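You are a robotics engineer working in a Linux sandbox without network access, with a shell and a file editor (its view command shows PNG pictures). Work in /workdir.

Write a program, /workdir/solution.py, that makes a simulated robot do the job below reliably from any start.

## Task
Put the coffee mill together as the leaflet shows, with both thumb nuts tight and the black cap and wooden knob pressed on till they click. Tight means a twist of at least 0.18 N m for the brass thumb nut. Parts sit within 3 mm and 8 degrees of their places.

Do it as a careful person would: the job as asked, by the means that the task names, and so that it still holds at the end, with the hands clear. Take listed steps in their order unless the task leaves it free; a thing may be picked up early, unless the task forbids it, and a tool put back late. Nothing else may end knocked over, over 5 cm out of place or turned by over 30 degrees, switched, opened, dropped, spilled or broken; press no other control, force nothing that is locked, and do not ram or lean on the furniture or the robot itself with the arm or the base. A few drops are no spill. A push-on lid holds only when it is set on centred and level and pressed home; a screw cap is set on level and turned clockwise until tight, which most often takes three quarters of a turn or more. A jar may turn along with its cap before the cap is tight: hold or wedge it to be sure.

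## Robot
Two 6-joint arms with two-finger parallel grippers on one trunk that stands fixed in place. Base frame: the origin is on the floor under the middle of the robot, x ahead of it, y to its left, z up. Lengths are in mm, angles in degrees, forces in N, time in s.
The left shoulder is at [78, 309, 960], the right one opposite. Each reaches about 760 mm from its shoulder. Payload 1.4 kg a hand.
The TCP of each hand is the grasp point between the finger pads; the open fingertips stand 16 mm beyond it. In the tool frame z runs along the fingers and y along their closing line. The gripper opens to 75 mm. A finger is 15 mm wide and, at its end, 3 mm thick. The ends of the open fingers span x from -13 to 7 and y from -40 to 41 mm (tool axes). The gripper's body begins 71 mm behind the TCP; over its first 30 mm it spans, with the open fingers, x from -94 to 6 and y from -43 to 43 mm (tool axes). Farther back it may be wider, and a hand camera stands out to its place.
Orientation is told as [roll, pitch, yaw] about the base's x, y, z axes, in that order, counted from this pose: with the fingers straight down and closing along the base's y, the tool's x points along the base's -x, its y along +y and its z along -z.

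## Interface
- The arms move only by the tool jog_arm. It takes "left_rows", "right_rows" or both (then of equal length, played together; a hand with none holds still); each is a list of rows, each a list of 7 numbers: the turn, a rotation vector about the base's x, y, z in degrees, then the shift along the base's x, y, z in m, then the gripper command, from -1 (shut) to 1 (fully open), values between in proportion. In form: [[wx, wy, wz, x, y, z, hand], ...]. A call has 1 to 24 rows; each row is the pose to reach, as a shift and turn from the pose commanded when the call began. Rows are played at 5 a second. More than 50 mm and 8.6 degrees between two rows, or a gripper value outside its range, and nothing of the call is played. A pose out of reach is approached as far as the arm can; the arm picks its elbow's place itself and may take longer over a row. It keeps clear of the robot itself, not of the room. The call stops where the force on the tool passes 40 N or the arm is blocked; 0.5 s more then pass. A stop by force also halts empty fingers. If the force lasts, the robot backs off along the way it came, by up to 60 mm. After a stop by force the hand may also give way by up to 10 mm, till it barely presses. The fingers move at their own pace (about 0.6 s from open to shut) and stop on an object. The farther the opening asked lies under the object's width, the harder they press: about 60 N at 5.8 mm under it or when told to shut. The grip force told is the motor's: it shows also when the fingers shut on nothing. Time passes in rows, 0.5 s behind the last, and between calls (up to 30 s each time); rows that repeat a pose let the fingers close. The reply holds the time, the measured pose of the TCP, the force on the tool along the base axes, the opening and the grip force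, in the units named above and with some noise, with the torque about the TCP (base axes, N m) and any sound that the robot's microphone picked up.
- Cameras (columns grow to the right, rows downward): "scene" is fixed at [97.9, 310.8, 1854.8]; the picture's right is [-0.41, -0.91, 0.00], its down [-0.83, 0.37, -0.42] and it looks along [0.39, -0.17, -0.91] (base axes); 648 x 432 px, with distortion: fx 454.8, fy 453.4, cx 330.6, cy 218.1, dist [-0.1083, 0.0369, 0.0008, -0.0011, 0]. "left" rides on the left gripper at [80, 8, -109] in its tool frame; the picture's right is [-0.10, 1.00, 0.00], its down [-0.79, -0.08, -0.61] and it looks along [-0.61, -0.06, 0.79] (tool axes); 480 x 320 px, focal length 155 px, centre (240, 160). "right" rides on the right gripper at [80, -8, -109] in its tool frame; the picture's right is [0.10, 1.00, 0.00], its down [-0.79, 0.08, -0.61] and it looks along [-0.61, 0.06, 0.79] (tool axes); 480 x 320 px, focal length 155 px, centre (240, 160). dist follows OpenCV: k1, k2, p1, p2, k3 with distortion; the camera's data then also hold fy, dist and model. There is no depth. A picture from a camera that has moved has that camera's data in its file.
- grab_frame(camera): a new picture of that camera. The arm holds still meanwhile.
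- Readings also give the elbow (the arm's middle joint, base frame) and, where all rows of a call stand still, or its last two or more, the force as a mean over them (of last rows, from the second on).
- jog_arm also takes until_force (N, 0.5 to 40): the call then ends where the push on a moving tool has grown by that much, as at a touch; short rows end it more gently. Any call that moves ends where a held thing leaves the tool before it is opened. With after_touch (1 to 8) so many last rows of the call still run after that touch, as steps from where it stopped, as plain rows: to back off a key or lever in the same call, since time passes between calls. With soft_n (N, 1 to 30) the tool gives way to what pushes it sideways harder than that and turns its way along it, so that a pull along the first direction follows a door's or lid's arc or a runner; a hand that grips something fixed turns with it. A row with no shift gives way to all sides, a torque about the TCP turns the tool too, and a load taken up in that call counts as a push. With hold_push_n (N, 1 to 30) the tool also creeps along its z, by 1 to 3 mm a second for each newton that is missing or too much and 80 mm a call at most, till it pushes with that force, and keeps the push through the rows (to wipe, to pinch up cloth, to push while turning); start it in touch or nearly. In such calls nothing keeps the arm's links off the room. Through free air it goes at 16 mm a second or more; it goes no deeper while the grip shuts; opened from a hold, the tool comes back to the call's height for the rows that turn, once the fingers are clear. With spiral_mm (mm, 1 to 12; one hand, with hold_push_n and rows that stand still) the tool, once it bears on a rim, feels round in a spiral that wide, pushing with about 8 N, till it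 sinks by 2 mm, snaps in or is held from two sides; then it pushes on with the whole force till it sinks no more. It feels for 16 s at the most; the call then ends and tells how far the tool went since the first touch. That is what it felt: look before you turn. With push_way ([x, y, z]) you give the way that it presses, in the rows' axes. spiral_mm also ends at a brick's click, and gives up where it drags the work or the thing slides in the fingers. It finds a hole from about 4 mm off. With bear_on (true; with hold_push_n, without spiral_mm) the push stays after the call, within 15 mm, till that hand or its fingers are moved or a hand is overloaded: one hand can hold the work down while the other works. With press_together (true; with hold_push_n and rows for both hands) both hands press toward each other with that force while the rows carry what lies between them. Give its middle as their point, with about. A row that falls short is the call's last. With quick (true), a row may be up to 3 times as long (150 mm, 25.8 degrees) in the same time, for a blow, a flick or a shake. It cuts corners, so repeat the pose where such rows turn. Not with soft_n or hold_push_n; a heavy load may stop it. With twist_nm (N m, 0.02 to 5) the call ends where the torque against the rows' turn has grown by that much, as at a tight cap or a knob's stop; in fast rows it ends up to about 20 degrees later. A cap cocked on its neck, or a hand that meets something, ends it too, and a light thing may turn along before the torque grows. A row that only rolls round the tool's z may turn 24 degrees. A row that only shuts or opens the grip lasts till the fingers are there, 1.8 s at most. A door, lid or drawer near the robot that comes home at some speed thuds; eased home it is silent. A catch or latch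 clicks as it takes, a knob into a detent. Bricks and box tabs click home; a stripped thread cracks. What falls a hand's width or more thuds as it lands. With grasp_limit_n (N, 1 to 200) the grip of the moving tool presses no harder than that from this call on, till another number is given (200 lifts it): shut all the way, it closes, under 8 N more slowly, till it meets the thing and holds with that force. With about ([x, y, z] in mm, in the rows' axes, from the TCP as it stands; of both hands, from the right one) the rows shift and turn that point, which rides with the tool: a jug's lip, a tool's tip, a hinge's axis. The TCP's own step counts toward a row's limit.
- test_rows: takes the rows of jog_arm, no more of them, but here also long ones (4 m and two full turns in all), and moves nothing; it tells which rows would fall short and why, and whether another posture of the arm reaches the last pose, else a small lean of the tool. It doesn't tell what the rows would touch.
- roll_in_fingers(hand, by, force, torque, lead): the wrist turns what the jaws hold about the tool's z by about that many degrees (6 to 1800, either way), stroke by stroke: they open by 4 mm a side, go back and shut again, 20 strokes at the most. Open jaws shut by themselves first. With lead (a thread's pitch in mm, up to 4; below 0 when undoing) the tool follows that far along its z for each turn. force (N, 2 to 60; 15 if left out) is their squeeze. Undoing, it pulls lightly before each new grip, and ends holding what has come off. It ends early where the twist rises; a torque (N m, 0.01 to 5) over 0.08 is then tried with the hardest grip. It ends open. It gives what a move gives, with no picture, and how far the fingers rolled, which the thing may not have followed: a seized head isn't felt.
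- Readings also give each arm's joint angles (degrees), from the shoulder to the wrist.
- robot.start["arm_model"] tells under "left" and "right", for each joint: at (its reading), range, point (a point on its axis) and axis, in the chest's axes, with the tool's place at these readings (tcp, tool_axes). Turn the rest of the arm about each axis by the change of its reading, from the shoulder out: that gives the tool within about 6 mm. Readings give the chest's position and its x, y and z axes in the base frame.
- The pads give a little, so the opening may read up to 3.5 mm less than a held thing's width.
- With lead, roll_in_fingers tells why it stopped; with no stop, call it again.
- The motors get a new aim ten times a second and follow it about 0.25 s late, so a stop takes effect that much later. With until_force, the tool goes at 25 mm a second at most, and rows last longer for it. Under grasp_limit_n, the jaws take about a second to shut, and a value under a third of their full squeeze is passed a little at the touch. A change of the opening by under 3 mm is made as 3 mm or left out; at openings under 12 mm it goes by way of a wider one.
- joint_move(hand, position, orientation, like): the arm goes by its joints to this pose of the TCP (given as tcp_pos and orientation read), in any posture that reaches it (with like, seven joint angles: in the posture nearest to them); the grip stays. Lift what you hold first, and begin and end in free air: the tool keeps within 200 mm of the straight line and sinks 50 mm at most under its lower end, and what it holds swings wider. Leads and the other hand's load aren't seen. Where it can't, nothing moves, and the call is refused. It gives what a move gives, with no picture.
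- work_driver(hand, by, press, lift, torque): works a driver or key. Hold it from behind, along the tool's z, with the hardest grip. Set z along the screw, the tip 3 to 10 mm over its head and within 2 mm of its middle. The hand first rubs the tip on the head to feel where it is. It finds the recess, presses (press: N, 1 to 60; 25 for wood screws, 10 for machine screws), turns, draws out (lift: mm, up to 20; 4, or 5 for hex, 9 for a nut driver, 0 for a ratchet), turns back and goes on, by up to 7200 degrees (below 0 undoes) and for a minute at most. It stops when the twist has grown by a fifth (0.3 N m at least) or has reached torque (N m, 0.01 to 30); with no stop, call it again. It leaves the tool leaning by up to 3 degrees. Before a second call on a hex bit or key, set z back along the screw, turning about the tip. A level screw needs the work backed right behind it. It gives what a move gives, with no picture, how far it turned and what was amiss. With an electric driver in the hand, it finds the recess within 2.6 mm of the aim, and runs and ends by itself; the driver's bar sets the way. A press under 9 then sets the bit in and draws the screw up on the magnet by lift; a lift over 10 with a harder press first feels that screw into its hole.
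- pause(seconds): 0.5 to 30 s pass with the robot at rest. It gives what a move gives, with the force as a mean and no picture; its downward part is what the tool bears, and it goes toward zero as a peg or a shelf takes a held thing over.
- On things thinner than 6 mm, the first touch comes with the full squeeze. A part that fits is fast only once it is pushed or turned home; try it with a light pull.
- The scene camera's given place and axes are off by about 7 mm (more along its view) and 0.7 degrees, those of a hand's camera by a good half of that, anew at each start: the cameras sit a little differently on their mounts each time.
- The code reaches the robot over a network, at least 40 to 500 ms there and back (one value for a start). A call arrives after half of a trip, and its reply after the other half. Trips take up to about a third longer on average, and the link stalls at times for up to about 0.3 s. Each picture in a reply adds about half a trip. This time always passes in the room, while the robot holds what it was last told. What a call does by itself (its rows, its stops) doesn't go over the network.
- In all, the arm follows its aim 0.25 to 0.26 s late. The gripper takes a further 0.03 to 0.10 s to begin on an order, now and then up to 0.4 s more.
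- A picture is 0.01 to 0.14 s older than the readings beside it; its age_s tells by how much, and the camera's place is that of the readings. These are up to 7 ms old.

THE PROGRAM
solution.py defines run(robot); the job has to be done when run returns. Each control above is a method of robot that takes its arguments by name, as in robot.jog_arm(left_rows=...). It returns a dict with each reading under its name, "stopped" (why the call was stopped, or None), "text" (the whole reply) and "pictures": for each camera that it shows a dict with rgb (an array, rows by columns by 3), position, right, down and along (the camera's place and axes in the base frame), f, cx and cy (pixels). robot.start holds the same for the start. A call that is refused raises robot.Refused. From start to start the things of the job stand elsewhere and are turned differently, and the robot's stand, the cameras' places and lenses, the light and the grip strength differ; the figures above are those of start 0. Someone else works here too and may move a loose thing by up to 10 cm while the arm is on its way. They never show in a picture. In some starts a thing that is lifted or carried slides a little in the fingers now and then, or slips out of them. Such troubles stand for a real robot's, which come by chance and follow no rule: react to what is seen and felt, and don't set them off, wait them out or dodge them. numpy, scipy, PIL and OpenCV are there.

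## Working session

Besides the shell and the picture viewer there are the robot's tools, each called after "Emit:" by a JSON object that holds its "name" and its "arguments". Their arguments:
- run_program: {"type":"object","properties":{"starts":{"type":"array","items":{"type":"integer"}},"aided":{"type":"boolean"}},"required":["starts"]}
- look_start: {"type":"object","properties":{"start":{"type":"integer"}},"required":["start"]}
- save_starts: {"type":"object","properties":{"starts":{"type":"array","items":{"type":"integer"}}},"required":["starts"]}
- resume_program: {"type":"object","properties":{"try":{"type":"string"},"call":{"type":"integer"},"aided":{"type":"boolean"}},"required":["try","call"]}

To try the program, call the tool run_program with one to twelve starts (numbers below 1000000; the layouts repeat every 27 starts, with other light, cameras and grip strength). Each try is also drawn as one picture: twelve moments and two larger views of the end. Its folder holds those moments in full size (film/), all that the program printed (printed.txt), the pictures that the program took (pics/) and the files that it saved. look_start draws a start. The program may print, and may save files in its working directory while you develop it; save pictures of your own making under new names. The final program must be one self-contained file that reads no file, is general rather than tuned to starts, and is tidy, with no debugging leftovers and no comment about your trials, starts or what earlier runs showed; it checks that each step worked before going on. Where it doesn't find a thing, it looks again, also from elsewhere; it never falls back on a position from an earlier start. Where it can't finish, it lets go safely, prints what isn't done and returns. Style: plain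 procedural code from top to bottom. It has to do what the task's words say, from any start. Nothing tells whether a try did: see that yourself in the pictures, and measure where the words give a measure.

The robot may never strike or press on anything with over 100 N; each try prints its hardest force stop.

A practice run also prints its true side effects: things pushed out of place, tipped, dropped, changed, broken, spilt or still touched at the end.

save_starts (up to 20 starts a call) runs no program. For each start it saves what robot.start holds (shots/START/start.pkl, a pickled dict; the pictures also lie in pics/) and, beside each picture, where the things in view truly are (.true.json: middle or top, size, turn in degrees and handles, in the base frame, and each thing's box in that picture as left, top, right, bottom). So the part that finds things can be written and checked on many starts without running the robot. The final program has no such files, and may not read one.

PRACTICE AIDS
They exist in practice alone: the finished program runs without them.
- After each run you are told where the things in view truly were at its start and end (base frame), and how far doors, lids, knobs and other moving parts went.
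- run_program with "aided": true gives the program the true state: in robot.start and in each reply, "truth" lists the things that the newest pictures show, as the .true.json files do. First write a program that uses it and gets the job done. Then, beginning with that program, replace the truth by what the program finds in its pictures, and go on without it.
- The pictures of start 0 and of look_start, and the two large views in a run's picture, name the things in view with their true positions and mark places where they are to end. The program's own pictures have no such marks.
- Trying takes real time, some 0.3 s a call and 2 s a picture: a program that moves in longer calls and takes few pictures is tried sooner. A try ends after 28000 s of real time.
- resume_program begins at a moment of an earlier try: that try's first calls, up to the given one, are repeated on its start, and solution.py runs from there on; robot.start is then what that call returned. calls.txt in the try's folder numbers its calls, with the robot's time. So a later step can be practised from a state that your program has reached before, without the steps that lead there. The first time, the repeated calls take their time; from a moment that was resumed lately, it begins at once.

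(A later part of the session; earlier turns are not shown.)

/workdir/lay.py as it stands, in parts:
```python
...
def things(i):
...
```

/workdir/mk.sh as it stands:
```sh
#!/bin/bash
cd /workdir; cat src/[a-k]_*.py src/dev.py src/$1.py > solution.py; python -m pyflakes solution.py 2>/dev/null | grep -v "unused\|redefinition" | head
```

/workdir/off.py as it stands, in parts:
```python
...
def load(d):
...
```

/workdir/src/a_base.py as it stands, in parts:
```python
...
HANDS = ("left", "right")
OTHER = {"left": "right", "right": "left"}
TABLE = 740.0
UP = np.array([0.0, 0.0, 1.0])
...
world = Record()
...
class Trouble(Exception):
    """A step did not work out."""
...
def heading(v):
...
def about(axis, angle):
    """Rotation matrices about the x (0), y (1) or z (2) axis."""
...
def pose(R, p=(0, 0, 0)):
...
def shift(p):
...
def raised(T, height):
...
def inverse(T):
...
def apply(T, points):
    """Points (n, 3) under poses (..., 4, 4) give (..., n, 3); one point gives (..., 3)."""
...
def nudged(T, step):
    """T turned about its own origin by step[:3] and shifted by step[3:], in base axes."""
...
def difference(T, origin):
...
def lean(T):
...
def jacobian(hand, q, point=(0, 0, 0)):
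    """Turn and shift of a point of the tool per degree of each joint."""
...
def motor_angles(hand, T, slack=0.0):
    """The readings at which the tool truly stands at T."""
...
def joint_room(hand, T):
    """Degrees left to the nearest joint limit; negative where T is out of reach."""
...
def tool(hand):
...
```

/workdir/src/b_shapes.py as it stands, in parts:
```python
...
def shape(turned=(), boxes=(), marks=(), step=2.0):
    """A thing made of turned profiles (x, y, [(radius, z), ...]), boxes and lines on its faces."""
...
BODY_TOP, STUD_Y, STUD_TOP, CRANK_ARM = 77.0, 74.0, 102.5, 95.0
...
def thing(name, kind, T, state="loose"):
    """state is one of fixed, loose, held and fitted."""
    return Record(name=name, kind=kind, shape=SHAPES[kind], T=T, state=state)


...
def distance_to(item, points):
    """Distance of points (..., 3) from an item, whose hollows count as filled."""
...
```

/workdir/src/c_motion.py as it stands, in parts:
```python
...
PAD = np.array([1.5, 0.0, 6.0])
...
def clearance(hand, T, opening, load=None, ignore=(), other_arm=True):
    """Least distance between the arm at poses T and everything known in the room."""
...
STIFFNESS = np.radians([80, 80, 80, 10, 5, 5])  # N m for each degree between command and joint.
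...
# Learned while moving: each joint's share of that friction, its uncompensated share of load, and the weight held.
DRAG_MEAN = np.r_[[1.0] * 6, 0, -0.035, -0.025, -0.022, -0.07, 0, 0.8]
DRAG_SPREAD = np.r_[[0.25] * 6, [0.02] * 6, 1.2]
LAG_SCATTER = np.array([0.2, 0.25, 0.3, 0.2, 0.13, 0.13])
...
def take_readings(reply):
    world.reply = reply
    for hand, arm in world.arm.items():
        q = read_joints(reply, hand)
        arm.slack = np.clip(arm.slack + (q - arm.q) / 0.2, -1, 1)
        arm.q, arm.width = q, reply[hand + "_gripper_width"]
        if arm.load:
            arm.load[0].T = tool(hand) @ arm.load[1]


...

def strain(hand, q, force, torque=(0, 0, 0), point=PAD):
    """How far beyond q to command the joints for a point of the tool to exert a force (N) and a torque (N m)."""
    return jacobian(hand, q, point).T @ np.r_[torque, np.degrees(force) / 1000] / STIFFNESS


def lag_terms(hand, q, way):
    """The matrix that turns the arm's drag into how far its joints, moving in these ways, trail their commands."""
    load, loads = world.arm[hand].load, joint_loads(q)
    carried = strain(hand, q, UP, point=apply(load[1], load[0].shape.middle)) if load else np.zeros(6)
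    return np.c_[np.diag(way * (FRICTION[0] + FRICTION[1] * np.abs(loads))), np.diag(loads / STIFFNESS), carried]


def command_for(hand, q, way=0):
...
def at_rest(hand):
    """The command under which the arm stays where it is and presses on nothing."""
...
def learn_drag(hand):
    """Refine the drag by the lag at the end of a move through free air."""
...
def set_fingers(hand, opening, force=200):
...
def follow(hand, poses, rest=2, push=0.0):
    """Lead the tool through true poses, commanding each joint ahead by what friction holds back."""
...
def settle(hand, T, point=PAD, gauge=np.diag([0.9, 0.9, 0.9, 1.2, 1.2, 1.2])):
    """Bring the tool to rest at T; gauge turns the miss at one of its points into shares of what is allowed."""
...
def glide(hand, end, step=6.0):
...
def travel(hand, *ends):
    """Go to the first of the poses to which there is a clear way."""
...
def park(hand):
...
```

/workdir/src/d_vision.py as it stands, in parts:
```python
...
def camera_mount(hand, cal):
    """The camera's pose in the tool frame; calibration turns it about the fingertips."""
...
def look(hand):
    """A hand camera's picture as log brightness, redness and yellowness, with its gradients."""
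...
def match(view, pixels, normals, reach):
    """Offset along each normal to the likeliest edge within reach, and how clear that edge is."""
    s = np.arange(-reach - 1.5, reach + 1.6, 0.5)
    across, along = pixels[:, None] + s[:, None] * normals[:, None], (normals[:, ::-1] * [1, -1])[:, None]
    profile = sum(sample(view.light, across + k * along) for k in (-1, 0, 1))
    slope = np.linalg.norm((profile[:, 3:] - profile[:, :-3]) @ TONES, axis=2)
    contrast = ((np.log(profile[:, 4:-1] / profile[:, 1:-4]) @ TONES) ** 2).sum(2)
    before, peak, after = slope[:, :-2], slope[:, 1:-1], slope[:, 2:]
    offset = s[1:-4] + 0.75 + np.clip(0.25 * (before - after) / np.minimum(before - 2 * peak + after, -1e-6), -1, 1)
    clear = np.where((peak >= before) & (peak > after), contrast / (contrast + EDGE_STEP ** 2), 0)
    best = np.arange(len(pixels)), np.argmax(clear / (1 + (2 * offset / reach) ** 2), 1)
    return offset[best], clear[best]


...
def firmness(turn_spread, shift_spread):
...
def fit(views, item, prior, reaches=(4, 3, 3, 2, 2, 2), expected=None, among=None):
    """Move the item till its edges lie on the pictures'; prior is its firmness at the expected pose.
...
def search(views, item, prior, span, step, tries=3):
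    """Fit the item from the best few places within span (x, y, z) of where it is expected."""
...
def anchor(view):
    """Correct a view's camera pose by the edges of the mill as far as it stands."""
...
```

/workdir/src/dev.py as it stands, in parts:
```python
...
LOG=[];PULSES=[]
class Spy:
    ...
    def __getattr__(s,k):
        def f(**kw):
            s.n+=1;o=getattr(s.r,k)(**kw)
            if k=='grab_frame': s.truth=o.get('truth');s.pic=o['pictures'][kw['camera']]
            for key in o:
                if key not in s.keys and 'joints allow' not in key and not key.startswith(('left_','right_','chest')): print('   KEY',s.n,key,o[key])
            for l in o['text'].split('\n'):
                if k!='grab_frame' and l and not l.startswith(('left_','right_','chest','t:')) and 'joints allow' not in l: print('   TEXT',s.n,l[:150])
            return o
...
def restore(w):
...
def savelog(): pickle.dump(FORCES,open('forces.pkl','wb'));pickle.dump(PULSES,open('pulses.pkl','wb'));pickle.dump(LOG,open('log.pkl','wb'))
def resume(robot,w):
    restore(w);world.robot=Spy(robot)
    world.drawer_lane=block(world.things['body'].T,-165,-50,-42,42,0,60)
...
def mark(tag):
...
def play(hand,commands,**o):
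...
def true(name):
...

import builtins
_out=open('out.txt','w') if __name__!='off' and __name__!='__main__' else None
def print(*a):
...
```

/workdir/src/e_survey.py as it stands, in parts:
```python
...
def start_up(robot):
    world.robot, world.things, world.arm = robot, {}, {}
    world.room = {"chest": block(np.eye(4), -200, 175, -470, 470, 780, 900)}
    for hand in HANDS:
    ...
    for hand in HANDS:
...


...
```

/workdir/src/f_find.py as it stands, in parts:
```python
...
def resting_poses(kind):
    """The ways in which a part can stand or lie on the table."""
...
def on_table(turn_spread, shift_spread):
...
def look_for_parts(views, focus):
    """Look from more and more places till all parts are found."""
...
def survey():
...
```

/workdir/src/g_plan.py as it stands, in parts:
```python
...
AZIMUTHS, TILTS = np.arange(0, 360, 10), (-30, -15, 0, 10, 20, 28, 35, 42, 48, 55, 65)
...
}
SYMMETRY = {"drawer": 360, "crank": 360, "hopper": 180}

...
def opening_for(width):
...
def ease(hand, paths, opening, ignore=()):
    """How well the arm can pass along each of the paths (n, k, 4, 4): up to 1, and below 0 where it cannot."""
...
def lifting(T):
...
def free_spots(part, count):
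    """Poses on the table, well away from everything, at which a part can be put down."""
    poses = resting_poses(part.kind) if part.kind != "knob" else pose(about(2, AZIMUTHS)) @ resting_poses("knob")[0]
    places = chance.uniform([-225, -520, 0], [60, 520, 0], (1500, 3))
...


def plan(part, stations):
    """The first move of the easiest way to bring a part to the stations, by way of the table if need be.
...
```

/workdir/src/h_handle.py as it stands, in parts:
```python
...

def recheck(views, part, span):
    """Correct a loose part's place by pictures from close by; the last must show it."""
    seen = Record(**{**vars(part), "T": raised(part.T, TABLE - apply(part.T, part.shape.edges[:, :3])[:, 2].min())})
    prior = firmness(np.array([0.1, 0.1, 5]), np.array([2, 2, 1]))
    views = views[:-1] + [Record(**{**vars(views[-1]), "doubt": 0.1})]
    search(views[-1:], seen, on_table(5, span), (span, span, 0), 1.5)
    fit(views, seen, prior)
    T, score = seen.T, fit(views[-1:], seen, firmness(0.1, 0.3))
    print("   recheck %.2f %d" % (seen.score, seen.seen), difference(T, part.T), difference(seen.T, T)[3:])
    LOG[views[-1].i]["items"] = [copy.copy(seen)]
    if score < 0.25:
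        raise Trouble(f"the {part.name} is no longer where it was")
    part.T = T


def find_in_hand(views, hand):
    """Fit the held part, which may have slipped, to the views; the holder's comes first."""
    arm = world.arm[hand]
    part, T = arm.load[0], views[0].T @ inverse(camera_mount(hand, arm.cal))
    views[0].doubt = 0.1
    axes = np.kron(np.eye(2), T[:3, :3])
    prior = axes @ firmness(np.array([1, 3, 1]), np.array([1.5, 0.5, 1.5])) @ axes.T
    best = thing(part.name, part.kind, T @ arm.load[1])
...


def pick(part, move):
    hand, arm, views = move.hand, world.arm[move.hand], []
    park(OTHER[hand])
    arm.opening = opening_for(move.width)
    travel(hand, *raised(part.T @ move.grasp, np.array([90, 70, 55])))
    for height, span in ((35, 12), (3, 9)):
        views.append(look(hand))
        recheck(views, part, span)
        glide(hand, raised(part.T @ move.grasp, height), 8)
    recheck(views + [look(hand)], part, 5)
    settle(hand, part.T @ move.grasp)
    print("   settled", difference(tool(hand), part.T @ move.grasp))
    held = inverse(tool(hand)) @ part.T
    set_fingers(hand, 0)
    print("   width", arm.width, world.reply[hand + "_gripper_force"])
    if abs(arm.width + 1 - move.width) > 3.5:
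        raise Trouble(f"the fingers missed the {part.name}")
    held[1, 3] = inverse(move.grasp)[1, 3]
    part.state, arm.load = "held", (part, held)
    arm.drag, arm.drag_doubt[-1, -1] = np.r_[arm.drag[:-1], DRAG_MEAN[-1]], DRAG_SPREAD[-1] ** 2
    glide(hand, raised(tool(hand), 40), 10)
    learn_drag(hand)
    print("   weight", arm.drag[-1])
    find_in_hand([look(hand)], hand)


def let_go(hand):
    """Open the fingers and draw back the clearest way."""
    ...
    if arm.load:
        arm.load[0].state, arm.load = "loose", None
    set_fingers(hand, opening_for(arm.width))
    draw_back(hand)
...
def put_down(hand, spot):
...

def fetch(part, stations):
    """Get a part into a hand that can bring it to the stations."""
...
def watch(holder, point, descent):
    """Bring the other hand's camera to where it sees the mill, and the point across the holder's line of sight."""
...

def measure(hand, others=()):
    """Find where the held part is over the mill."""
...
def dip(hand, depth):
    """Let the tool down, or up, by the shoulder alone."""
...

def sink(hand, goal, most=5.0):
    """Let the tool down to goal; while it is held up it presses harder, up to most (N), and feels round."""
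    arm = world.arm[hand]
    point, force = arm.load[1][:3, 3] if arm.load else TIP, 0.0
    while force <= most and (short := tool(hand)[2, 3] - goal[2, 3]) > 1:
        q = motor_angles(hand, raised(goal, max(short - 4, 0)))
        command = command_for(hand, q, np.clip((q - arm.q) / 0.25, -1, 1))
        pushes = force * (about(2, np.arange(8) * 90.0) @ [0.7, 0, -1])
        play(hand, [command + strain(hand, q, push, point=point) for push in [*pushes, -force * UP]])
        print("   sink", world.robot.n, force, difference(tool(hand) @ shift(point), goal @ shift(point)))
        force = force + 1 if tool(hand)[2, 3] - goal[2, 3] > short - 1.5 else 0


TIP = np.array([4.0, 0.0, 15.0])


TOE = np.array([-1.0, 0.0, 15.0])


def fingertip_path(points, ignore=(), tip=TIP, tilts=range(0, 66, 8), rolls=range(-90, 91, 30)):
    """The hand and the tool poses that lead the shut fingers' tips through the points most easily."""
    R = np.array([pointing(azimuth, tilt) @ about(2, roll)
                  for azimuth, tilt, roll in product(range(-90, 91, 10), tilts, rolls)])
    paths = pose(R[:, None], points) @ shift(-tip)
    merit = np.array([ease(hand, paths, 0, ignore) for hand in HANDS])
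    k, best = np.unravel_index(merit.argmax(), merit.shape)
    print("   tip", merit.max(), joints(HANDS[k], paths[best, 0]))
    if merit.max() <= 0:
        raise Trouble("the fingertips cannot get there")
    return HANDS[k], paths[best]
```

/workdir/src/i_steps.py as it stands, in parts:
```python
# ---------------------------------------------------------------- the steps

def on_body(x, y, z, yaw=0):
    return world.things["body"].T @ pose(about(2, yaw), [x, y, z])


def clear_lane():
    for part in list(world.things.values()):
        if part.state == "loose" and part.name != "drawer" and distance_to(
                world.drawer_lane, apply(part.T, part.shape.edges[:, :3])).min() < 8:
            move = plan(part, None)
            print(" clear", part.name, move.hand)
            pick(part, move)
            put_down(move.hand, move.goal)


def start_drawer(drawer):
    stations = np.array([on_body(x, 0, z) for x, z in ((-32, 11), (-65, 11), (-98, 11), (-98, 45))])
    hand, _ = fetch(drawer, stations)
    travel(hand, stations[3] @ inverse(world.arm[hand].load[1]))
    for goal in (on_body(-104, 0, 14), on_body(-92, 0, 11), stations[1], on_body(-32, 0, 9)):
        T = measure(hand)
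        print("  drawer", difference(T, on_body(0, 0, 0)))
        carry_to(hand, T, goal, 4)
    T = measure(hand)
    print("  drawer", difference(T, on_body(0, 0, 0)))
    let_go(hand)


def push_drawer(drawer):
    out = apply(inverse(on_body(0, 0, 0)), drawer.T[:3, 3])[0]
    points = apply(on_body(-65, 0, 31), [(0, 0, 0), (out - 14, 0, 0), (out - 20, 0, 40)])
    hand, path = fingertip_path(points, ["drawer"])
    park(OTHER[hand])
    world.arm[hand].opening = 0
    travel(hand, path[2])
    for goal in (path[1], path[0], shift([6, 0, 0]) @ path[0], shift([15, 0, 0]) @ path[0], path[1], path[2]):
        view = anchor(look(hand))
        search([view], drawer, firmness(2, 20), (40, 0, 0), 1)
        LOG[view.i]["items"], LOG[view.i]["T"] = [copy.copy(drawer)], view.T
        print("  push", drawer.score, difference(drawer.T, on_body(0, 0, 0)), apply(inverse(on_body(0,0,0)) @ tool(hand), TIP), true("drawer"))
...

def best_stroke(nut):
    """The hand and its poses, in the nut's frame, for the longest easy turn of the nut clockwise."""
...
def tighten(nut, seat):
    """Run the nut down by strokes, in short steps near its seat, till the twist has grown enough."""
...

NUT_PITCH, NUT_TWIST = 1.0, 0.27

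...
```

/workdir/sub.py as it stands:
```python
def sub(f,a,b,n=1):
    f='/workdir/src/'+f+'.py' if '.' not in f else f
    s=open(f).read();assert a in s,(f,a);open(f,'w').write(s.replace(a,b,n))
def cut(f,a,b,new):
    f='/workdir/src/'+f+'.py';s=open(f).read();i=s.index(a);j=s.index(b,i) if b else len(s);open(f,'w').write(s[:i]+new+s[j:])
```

View /workdir/v/a.png

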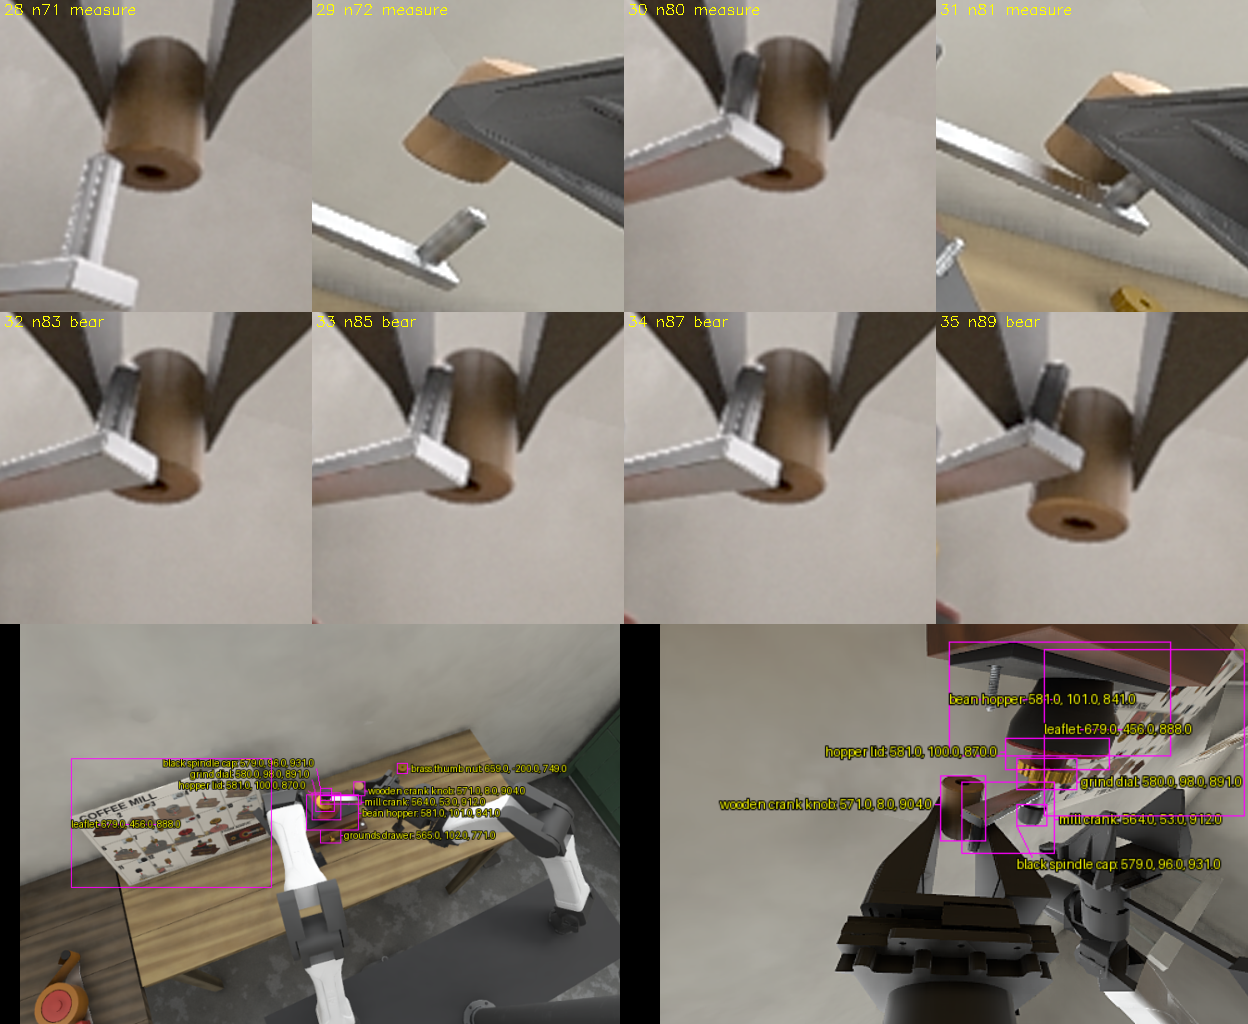

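```bash
cd /workdir && python - <<'E'
from sub import *
sub('c_motion','''    world.reply = reply
''','''    world.reply = reply
    world.heard += str(reply.get("heard", ""))
''')
sub('e_survey','world.robot, world.things, world.arm = robot, {}, {}','world.robot, world.things, world.arm, world.heard = robot, {}, {}, ""')
sub('dev',"restore(w);world.robot=Spy(robot)","restore(w);world.robot=Spy(robot);world.heard=''")
cut('dev',"            for l in o['text']","            return o","")
sub('g_plan','''poses = resting_poses(part.kind) if part.kind != "knob" else pose(about(2, AZIMUTHS)) @ resting_poses("knob")[0]''','''poses = pose(about(2, AZIMUTHS)) @ resting_poses(part.kind)[0]''')
sub('b_shapes','"""state is one of fixed, loose, held and fitted."""','"""state is one of fixed, loose, lost, held, placed and fitted."""')
cut('h_handle','def recheck','def find_in_hand','''def recheck(views, part, span):
    """Correct a part's place by pictures from close by; the last must show it."""
    seen = Record(**vars(part))
    if part.state == "loose":
        seen.T = raised(part.T, TABLE - apply(part.T, part.shape.edges[:, :3])[:, 2].min())
    views = views[:-1] + [Record(**{**vars(views[-1]), "doubt": 0.1})]
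    search(views[-1:], seen, on_table(5, span), (span, span, 0), 1.5)
    fit(views, seen, firmness(np.array([0.1, 0.1, 5]), np.array([2, 2, 1])))
    T, score = seen.T, fit(views[-1:], seen, firmness(0.1, 0.3))
    print("   recheck %.2f %d" % (seen.score, seen.seen), difference(T, part.T)[2:])
    LOG[views[-1].i]["items"] = [copy.copy(seen)]
    if score < 0.25:
        part.state = "lost"
        raise Trouble(f"the {part.name} is no longer where it was")
    part.T, part.score = T, score


''')
cut('h_handle','def pick','def let_go','''def pick(part, move):
    """Grip a part and, if it lies on the table, lift it."""
    hand, arm, views, loose = move.hand, world.arm[move.hand], [], part.state == "loose"
    park(OTHER[hand])
    arm.opening = opening_for(move.width)
    travel(hand, *raised(part.T @ move.grasp, np.array([90, 70, 55])))
    for height, span in ((35, 12), (3, 9)):
        views.append(look(hand))
        recheck(views, part, span)
        glide(hand, raised(part.T @ move.grasp, height), 8)
    recheck(views + [look(hand)], part, 5)
    settle(hand, part.T @ move.grasp)
    print("   settled", difference(tool(hand), part.T @ move.grasp))
    held = inverse(tool(hand)) @ part.T
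    set_fingers(hand, 0)
    print("   width", arm.width, world.reply[hand + "_gripper_force"])
    if abs(arm.width + 1 - move.width) > 3.5 or arm.width < 1:
        raise Trouble(f"the fingers missed the {part.name}")
    held[1, 3] = inverse(move.grasp)[1, 3]
    part.state, part.entered, arm.load = "held", not loose, (part, held)
    arm.drag, arm.drag_doubt[-1, -1] = np.r_[arm.drag[:-1], WEIGHTS[part.kind]], DRAG_SPREAD[-1] ** 2
    if loose:
        glide(hand, raised(tool(hand), 40), 10)
        find_in_hand([look(hand)], hand)


''')
sub('g_plan','SYMMETRY = ','''WEIGHTS = {"drawer": 0.7, "ring": 1.1, "spindle": 1.05, "hopper": 2.3, "nut": 0.6, "bush": 0.25, "lid": 0.6,
           "dial": 1.4, "crank": 1.2, "cap": 0.15, "knob": 0.2}
SYMMETRY = ''')
sub('c_motion','[0.02] * 6, 1.2]','[0.02] * 6, 0.3]')
sub('c_motion','-0.07, 0, 0.8]','-0.07, 0, 0]')
sub('h_handle','''        arm.load[0].state, arm.load = "loose", None
''','''        arm.load[0].state, arm.load = "placed" if arm.load[0].entered else "loose", None
''')
sub('h_handle','''    part, T = arm.load[0], views[0].T @ inverse(camera_mount(hand, arm.cal))
''','''    part, T = arm.load[0], views[0].T @ inverse(camera_mount(hand, arm.cal))
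    if arm.width < 1:
        raise Trouble(f"the {part.name} slipped out of the fingers")
''')
sub('h_handle','''def fetch(''','''def put_aside(hand):
    """Put the held part down on the free spot that the arm reaches best."""
    arm = world.arm[hand]
    spots = free_spots(arm.load[0], 400)
    merit = ease(hand, lifting(spots[:, None]) @ inverse(arm.load[1]), opening_for(arm.width))
    put_down(hand, spots[merit.argmax()])


def fetch(''')
cut('h_handle','def measure','def dip','''def follow_guide(views, guide):
    """Refit the spindle or the crank, which lean and swing in their seats."""
    seen = Record(**vars(guide))
    prior = firmness(np.array([1, 1, 3]), np.array([0.4, 0.4, 0.4]))
    if fit(views, seen, prior) < guide.score - 0.1 and guide.kind == "crank":
        turned = [Record(**{**vars(guide), "T": guide.T @ pose(about(2, yaw))}) for yaw in range(-30, 31, 3)]
        seen = max([seen] + turned, key=lambda item: fit(views, item, prior))
    print("   in hand guide %.2f %d" % (seen.score, seen.seen), difference(seen.T, guide.home))
    if seen.score > 0.3:
        guide.T, guide.score = seen.T, seen.score


def measure(hand, watched=True):
    """Find where the held part is over the mill, as if the pin that it goes onto were at home."""
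    views = [anchor(look(h)) for h in (hand, OTHER[hand])[:1 + watched]]
    T = find_in_hand(views, hand)
    guide = world.things.get(STEPS[world.arm[hand].load[0].name].guide)
    if guide:
        follow_guide(views, guide)
        return pose(T[:3, :3], apply(guide.home @ inverse(guide.T), T[:3, 3]))
    return T


def carry_to(hand, T, goal, step=6.0):
    """Move the held part, which was just seen at T, to goal."""
    arm = world.arm[hand]
    if clearance(hand, goal @ inverse(arm.load[1]), arm.width) < -3:
        raise Trouble(f"the {arm.load[0].name} has slid too far in the fingers")
    glide(hand, goal @ inverse(T) @ tool(hand), step)
    learn_drag(hand)


def nearest(hand, goal, T):
    """The goal; for a round part, turned about its upright axis to be nearest to T."""
    return nudged(goal, difference(T, goal) * [0, 0, world.arm[hand].load[0].kind not in SYMMETRY, 0, 0, 0])


def lower(hand, T, goal):
    """Bring the held part, which was just seen at T, over goal and then down to it, by stages and by sight."""
    for _ in range(12):
        goal = nearest(hand, goal, T)
        miss = difference(T, goal)
        print("   lower", world.robot.n, miss, "%.2f" % world.arm[hand].drag[-1])
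        if miss[5] < 5:
            break
        carry_to(hand, T, raised(goal, max(miss[5] - (25 if np.abs(miss[:5]).max() < 2.5 else 5), 0)), 3)
        T = measure(hand)
    return T


def aim(hand, T, mouth, tolerance):
    """Hover where a dip of the shoulder alone, which strays least, takes the held part to the mouth of its place."""
    arm = world.arm[hand]
    allowed = np.array([3, 3, 0.3 if arm.load[0].kind == "hopper" else 6, tolerance, tolerance, 4.5])
    for _ in range(7):
        point = arm.load[1][:3, 3]
        rise = jacobian(hand, arm.q, point)[:, 1]
        rise = rise / rise[5]
        gauge = np.eye(6)
        gauge[:5, 5] = -rise[:5]
        gauge /= allowed[:, None]
        goal = nudged(nearest(hand, mouth, T), 6.5 * rise)
        miss = difference(goal, T)
        print("   aim", world.robot.n, miss, "%.1f" % np.abs(gauge @ miss).max())
        if np.abs(gauge @ miss).max() < 1:
            break
        if np.any(np.abs(miss) > [3.5, 3.5, 7, 4, 4, 6]) or miss[5] > 4.5:
            carry_to(hand, T, raised(goal, 1.5), 4)
        else:
            settle(hand, goal @ inverse(T) @ tool(hand), point, 1.4 * gauge)
        T = measure(hand)
    return T


''')
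cut('h_handle','def sink','TIP = ','''def sink(hand, goal, most=5.0):
    """Let the tool down to goal; while it is held up it presses harder, up to most (N), and feels round."""
    arm, force = world.arm[hand], 0
    while force <= most and (short := tool(hand)[2, 3] - goal[2, 3]) > 1:
        q = motor_angles(hand, raised(goal, max(short - 4, 0)))
        command = command_for(hand, q, np.clip((q - arm.q) / 0.25, -1, 1))
        pushes = force * (about(2, np.arange(8) * 90.0) @ [0.7, 0, -1])
        play(hand, [command + strain(hand, q, push, arm.load[1][:3, 3]) for push in [*pushes, -force * UP]])
        print("   sink", world.robot.n, force, difference(tool(hand) @ arm.load[1], goal @ arm.load[1]))
        force = force + 1 if tool(hand)[2, 3] - goal[2, 3] > short - 1.5 else 0


def bear_down(hand, point):
    """Press a point of the tool down harder and harder, going along as things give, till something snaps."""
    arm, start, world.heard = world.arm[hand], tool(hand), ""
    for force in range(5, 33, 3):
        try:
            play(hand, [at_rest(hand) + strain(hand, arm.q, -force * UP, point)] * 5)
        except Trouble:
            break
        print("   bear", force, difference(tool(hand) @ shift(point), start @ shift(point)), world.reply[hand + "_wrist_force"])
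        if world.heard or np.linalg.norm(difference(tool(hand), start)[3:]) > 45:
            break
    snapped = "snap" in world.heard or "click" in world.heard
    for share in (0.6, 0.4, 0):
        play(hand, np.linspace(arm.command, share * arm.command + (1 - share) * at_rest(hand), 4))
    print("  borne", force, world.heard)
    return snapped


''')
sub('c_motion','''def strain(hand, q, force, torque=(0, 0, 0), point=PAD):
    """How far beyond q to command the joints for a point of the tool to exert a force (N) and a torque (N m)."""
    return jacobian(hand, q, point).T @ np.r_[torque, np.degrees(force) / 1000] / STIFFNESS''','''def strain(hand, q, force, point=PAD):
    """How far beyond q to command the joints for a point of the tool to exert a force (N)."""
    return np.degrees(force) / 1000 @ jacobian(hand, q, point)[3:] / STIFFNESS''')
sub('c_motion','UP, point=apply','UP, apply')
s=open('src/i_steps.py').read()
nuts=s[s.index('def best_stroke'):s.index('NUT_PITCH, NUT')]
open('src/i_steps.py','w').write('''# ---------------------------------------------------------------- the steps

def step(seat, mouths=(), release=0, guide=None):
    return Record(seat=seat, mouths=mouths, release=release, guide=guide)


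# In the leaflet's order: the seat (x, y, z, yaw) on the body; the heights above it at which the part meets a mouth
# or a shoulder, each with the play there; the height at which the fingers let go; and the part that it goes onto.
STEPS = {
    "drawer": step((-4.5, 0, 10, 0)),
    "ring": step((0, 0, 60, 0), [(17.5, 0.35)], 11),
    "spindle": step((0, 0, 60, 0), [(14.5, 0.4)]),
    "hopper": step((0, 0, 78, 90), [(114, 3), (25.5, 0.4)]),
    "left nut": step((0, STUD_Y, 83, 0), [(20, 0.35)], 6),
    "right nut": step((0, -STUD_Y, 83, 0), [(20, 0.35)], 6),
    "bush": step((0, 0, 103, 0), [(89, 0.8), (75, 0.6), (37, 0.5), (12, 0.4)], 10, "spindle"),
    "lid": step((0, 0, 118.5, 0), [(73.5, 1), (21, 0.7)], guide="spindle"),
    "dial": step((0, 0, 141.6, 0), [(50.5, 0.5), (37, 0.4)], guide="spindle"),
    "crank": step((0, 0, 159.7, -90), [(32.5, 0.5), (19, 0.4)], guide="spindle"),
    "cap": step((0, 0, 178.7, 0), [(13.5, 0.4)], guide="spindle"),
    "knob": step((0, -CRANK_ARM, 164.7, 0), [(24.5, 0.4)], guide="crank"),
}
NUT_PITCH, NUT_TWIST = 1.0, 0.27


def on_body(x, y, z, yaw=0):
    return world.things["body"].T @ pose(about(2, yaw), [x, y, z])


def clear_lane():
    """Move parts that lie in the drawer's way."""
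    for part in list(world.things.values()):
        if part.state == "loose" and part.name != "drawer" and distance_to(
                world.drawer_lane, apply(part.T, part.shape.edges[:, :3])).min() < 8:
            move = plan(part, None)
            print(" clear", part.name, move.hand)
            pick(part, move)
            put_down(move.hand, move.goal)


def start_drawer(drawer):
    clear_lane()
    stations = np.array([on_body(x, 0, z) for x, z in ((-32, 11), (-65, 11), (-98, 11), (-98, 45))])
    hand, _ = fetch(drawer, stations)
    travel(hand, stations[3] @ inverse(world.arm[hand].load[1]))
    for goal in (on_body(-104, 0, 14), on_body(-92, 0, 12), on_body(-65, 0, 12), on_body(-32, 0, 9)):
        T = measure(hand, watched=False)
        print("  drawer", difference(T, on_body(0, 0, 0)))
        carry_to(hand, T, goal, 4)
    T = measure(hand, watched=False)
    print("  drawer", difference(T, on_body(0, 0, 0)))
    if np.linalg.norm(difference(T, goal)[3:]) > 12:
        carry_to(hand, T, on_body(-104, 0, 14), 4)
        raise Trouble("the drawer does not go in")
    drawer.entered = True
    let_go(hand)


def push_drawer(drawer, seat):
    """Push the drawer home by its knob."""
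    hand, path = fingertip_path(apply(on_body(-65, 0, 31), [(0, 0, 0), (-48, 0, 0), (-54, 0, 40)]), ["drawer"])
    park(OTHER[hand])
    world.arm[hand].opening = 0
    travel(hand, path[2])
    for beyond in (0, 6, 14, 22, None):
        view = anchor(look(hand))
        drawer.T = seat @ shift([-18, 0, 0])
        search([view], drawer, firmness(2, np.array([20, 1, 1])), (24, 0, 0), 1)
        LOG[view.i]["items"], LOG[view.i]["T"] = [copy.copy(drawer)], view.T
        print(" push %.2f" % drawer.score, difference(drawer.T, seat), true("drawer"))
        if drawer.score > 0.3 and np.abs(difference(drawer.T, seat)[3:]).max() < 2:
            return
        if beyond is None:
            raise Trouble("the drawer is not home")
        for goal in (path[1], shift(beyond * seat[:3, 0]) @ path[0], path[1], path[2]):
            glide(hand, view.expected @ inverse(view.T) @ goal, 4)


def enter(hand, T, mouth, tolerance):
    """Get the held part into, or onto, what it meets at the mouth."""
    for _ in range(5):
        T = aim(hand, T, mouth, tolerance)
        inside = raised(nearest(hand, mouth, T), -5) @ inverse(T) @ tool(hand)
        dip(hand, T[2, 3] - mouth[2, 3] + 3)
        sink(hand, inside)
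        T = measure(hand)
        print("  enter", world.robot.n, difference(T, nearest(hand, mouth, T)), true(world.arm[hand].load[0].name))
        if T[2, 3] < mouth[2, 3] - 2:
            return T
    raise Trouble(f"the {world.arm[hand].load[0].name} does not go on")


def find_flats(hand, T, mouth, tolerance):
    """Turn the held part to and fro on top of the spindle's hexagon till it drops on."""
    arm = world.arm[hand]
    for push in (3, 3, 4, 5):
        T = aim(hand, T, mouth, tolerance)
        resting = nearest(hand, raised(mouth, -1), T)
        poses = resting @ pose(about(2, np.arange(-60, 61, 1.5))) @ inverse(T) @ tool(hand)
        room = np.minimum(joint_room(hand, poses), clearance(hand, poses, arm.width, ignore=["spindle"]))
        first = max(range(41), key=lambda k: min(room[k:k + 41].min(), 12) + room[k:k + 41].mean() / 100)
        order = np.r_[40:first:-1, first:first + 41]
        dip(hand, T[2, 3] - resting[2, 3])
        for piece in np.array_split(order, len(order) // 5):
            follow(hand, poses[piece], rest=0, push=push)
            if (drop := poses[0, 2, 3] - tool(hand)[2, 3]) > 3:
                break
        back = np.linspace(piece[-1], 40, abs(piece[-1] - 40) // 2 + 2).round().astype(int)
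        follow(hand, raised(poses[back], -drop), push=1.5)
        T = measure(hand)
        print("  flats", world.robot.n, first, "%.0f" % room[first:first + 41].min(), piece[-1], difference(T, resting))
        if T[2, 3] < mouth[2, 3] - 2:
            return T
    raise Trouble(f"the {arm.load[0].name} does not go onto the hexagon")


def set_on(part, seat):
    """Fetch a part, or take it where it hangs, and bring it down to its seat with the other hand looking on."""
    mouths, release = STEPS[part.name].mouths, STEPS[part.name].release
    top = mouths[0][0] + 22
    hand, goal = fetch(part, raised(seat, np.linspace(release, top, 4)))
    arm, seat = world.arm[hand], raised(goal, -release)
    if not part.entered:
        travel(hand, raised(seat, top) @ inverse(arm.load[1]))
    watch(hand, raised(seat, (release + top) / 2)[:3, 3], top - release)
    T = measure(hand)
    for k, (height, tolerance) in enumerate(mouths):
        if T[2, 3] > seat[2, 3] + height - 2:
            T = lower(hand, T, raised(seat, height + 8))
            T = (find_flats if k and part.kind in ("dial", "crank") else enter)(hand, T, raised(seat, height), tolerance)
        part.entered = True
    T = lower(hand, T, raised(seat, release + 1))
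    sink(hand, raised(nearest(hand, seat, T), release - 0.5) @ inverse(T) @ tool(hand), 4)
    T = measure(hand)
    print("  seated", world.robot.n, difference(T, nearest(hand, seat, T)), true(part.name))
    if T[2, 3] > seat[2, 3] + release + 5:
        raise Trouble(f"the {part.name} does not go down")
    if part.kind in ("cap", "knob"):
        before = tool(hand)
        part.snapped = bear_down(hand, arm.load[1][:3, 3])
        if part.kind == "knob" and part.snapped:
            glide(hand, raised(before, -3), 3)
    let_go(hand)


def inspect(part, seat):
    """Find how a part that was set on the mill sits, and tell whether it is home."""
    views = [view for view in (anchor(look(hand)) for hand in HANDS) if view.score > 0.3]
    reach = max(part.T[2, 3] - seat[2, 3], 0) / 2
    part.T = pose(seat[:3, :3] if part.kind == "hopper" else about(2, heading(part.T[:3, 0])), raised(seat, reach)[:3, 3])
    if part.kind == "knob":
        follow_guide(views, world.things["crank"])
        seat = world.things["crank"].T @ shift([CRANK_ARM, 0, 5])
        part.T = raised(seat, reach)
    if not views or search(views, part, firmness(3, np.array([2, 2, 20])), (1, 1, reach + 3), 1) < 0.3:
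        raise Trouble(f"the {part.name} is not seen at its place")
    for v in views: LOG[v.i]["items"], LOG[v.i]["T"] = [copy.copy(part)], v.T
    print(" INSPECT", part.name, "%.2f %d %.1f" % (part.score, part.seen, lean(part.T)), difference(part.T, seat)[3:], true(part.name))
    return np.linalg.norm(difference(part.T, seat)[3:]) < 2.2 and lean(inverse(seat) @ part.T) < 6


def press(part, seat, opening):
    """Press a part toward its seat with the fingertips, so far apart."""
    top = part.shape.edges[:, 2].max() + part.T[2, 3] - seat[2, 3]
    standing = [item.name for item in world.things.values() if item.state in ("fitted", "placed")]
    hand, (low, high) = fingertip_path(apply(seat, np.outer([top + 6, top + 35], UP)), standing[1:],
                                       TOE, range(5, 31, 5), [0])
    park(OTHER[hand])
    world.arm[hand].opening = 60
    travel(hand, high)
    view = anchor(look(hand))
    low, high = view.expected @ inverse(view.T) @ [low, high]
    glide(hand, raised(low, 2), 5)
    settle(hand, low, TOE)
    set_fingers(hand, opening)
    dip(hand, 7)
    bear_down(hand, TOE)
    glide(hand, low, 3)
    set_fingers(hand, 60)
    glide(hand, high)


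'''+nuts.rstrip()+'\n\n\n')
open('src/j_main.py','w').write('''# ---------------------------------------------------------------- the job

def free_hands():
    """Put down whatever is still held, and open the fingers."""
    for hand, arm in world.arm.items():
        part = arm.load and arm.load[0]
        if part and arm.width > 1 and not part.entered:
            glide(hand, raised(tool(hand), 15))
            park(OTHER[hand])
            put_aside(hand)
        elif part or arm.opening == 0:
            let_go(hand)
            if part and not part.entered:
                part.state = "lost"


def install(name):
    """Take a part from wherever it is to its seat and make sure that it is home."""
    for lost in [item for item in world.things.values() if item.state == "lost"]:
        look_for_parts([], world.things.pop(lost.name))
        print(" FOUND", lost.name, world.things[lost.name].T[:3, 3], lost.T[:3, 3])
    part, seat = world.things[name], on_body(*STEPS[name].seat)
    if name == "drawer":
        if part.state == "loose":
            start_drawer(part)
        push_drawer(part, seat)
    elif part.kind == "nut":
        if part.state == "loose":
            set_on(part, seat)
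        inspect(part, raised(seat, STEPS[name].release))
        if TIGHTEN: tighten(part, seat)
    else:
        if part.state == "placed":
            inspect(part, seat)
        if part.state == "placed" and name in ("ring", "bush"):
            press(part, seat, 44 if name == "ring" else 17)
        else:
            set_on(part, seat)
        if not inspect(part, seat) or name in ("cap", "knob") and not part.snapped:
            raise Trouble(f"the {name} is not home yet")
    part.state, part.home = "fitted", pose(part.T[:3, :3], seat[:3, 3]) if name == "spindle" else seat
    mark(name[:6].strip().replace(" ", ""))  #D


def assemble():
    for name in STEPS:
        for tries_left in range(7, -1, -1):
            try:
                if world.things[name].state != "fitted":
                    install(name)
                break
            except Trouble as trouble:
                print(f"{name}: {trouble}")
                print(" TROUBLE at", world.robot.n, traceback.extract_tb(trouble.__traceback__)[-2].name, true(name))
                if not tries_left or name not in world.things:
                    raise
                free_hands()


''')
import re,glob
for f in glob.glob('src/[a-k]_*.py'):
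    L=open(f).read().split('\n')
    L=[l+'  #D' if re.search(r'print\(" |LOG\[|PULSES',l) and not l.endswith('#D') else l for l in L]
    open(f,'w').write('\n'.join(L))
E
cat > src/ex3.py <<'E'
TIGHTEN=False
def run(robot):
    start_up(Spy(robot));t0=time.time()
    try:
        survey();mark('survey')
        print(' '.join('%s %.2f'%(n[:7],t.evidence) for n,t in world.things.items() if t.state=='loose'))
        assemble()
        for h in HANDS: park(h)
    except Exception: print(traceback.format_exc()[-700:])
    finally:
        savelog();print('END',round(time.time()-t0),round(time.process_time()))
E
./mk.sh ex3; grep -n "def anchor" -A12 src/d_vision.py | head -5
```

```text
197:def anchor(view):
198-    """Correct a view's camera pose by the edges of the mill as far as it stands."""
199-    seen = [vars(visible_edges(view, item)) for item in world.things.values() if item.state == "fitted"]
200-    edges = Record(**{key: np.concatenate([e[key] for e in seen]) for key in seen[0]})
201-    shifts = grid(*[np.arange(-6, 6.1)] * 2) @ view.T[:3, :2].T
```

```bash
cd /workdir && python - <<'E'
from sub import *
sub('i_steps','''pose(seat[:3, :3] if part.kind == "hopper" else about(2, heading(part.T[:3, 0])), raised(seat, reach)[:3, 3])''','''pose((part.T if part.kind == "crank" else seat)[:3, :3], raised(seat, reach)[:3, 3])''')
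sub('i_steps','''        raise Trouble(f"the {part.name} is not seen at its place")''','''        part.state = "lost"
        raise Trouble(f"the {part.name} is not seen at its place")''')
sub('j_main','''"fitted", pose(part.T[:3, :3], seat[:3, 3]) if name == "spindle" else seat''','"fitted", seat')
sub('h_handle','arm.width) < -3','arm.width, other_arm=False) < -3')
sub('dev','import builtins','cv2.setNumThreads(1)\nimport builtins')
E
./mk.sh ex3
```

```text
(no output)
```

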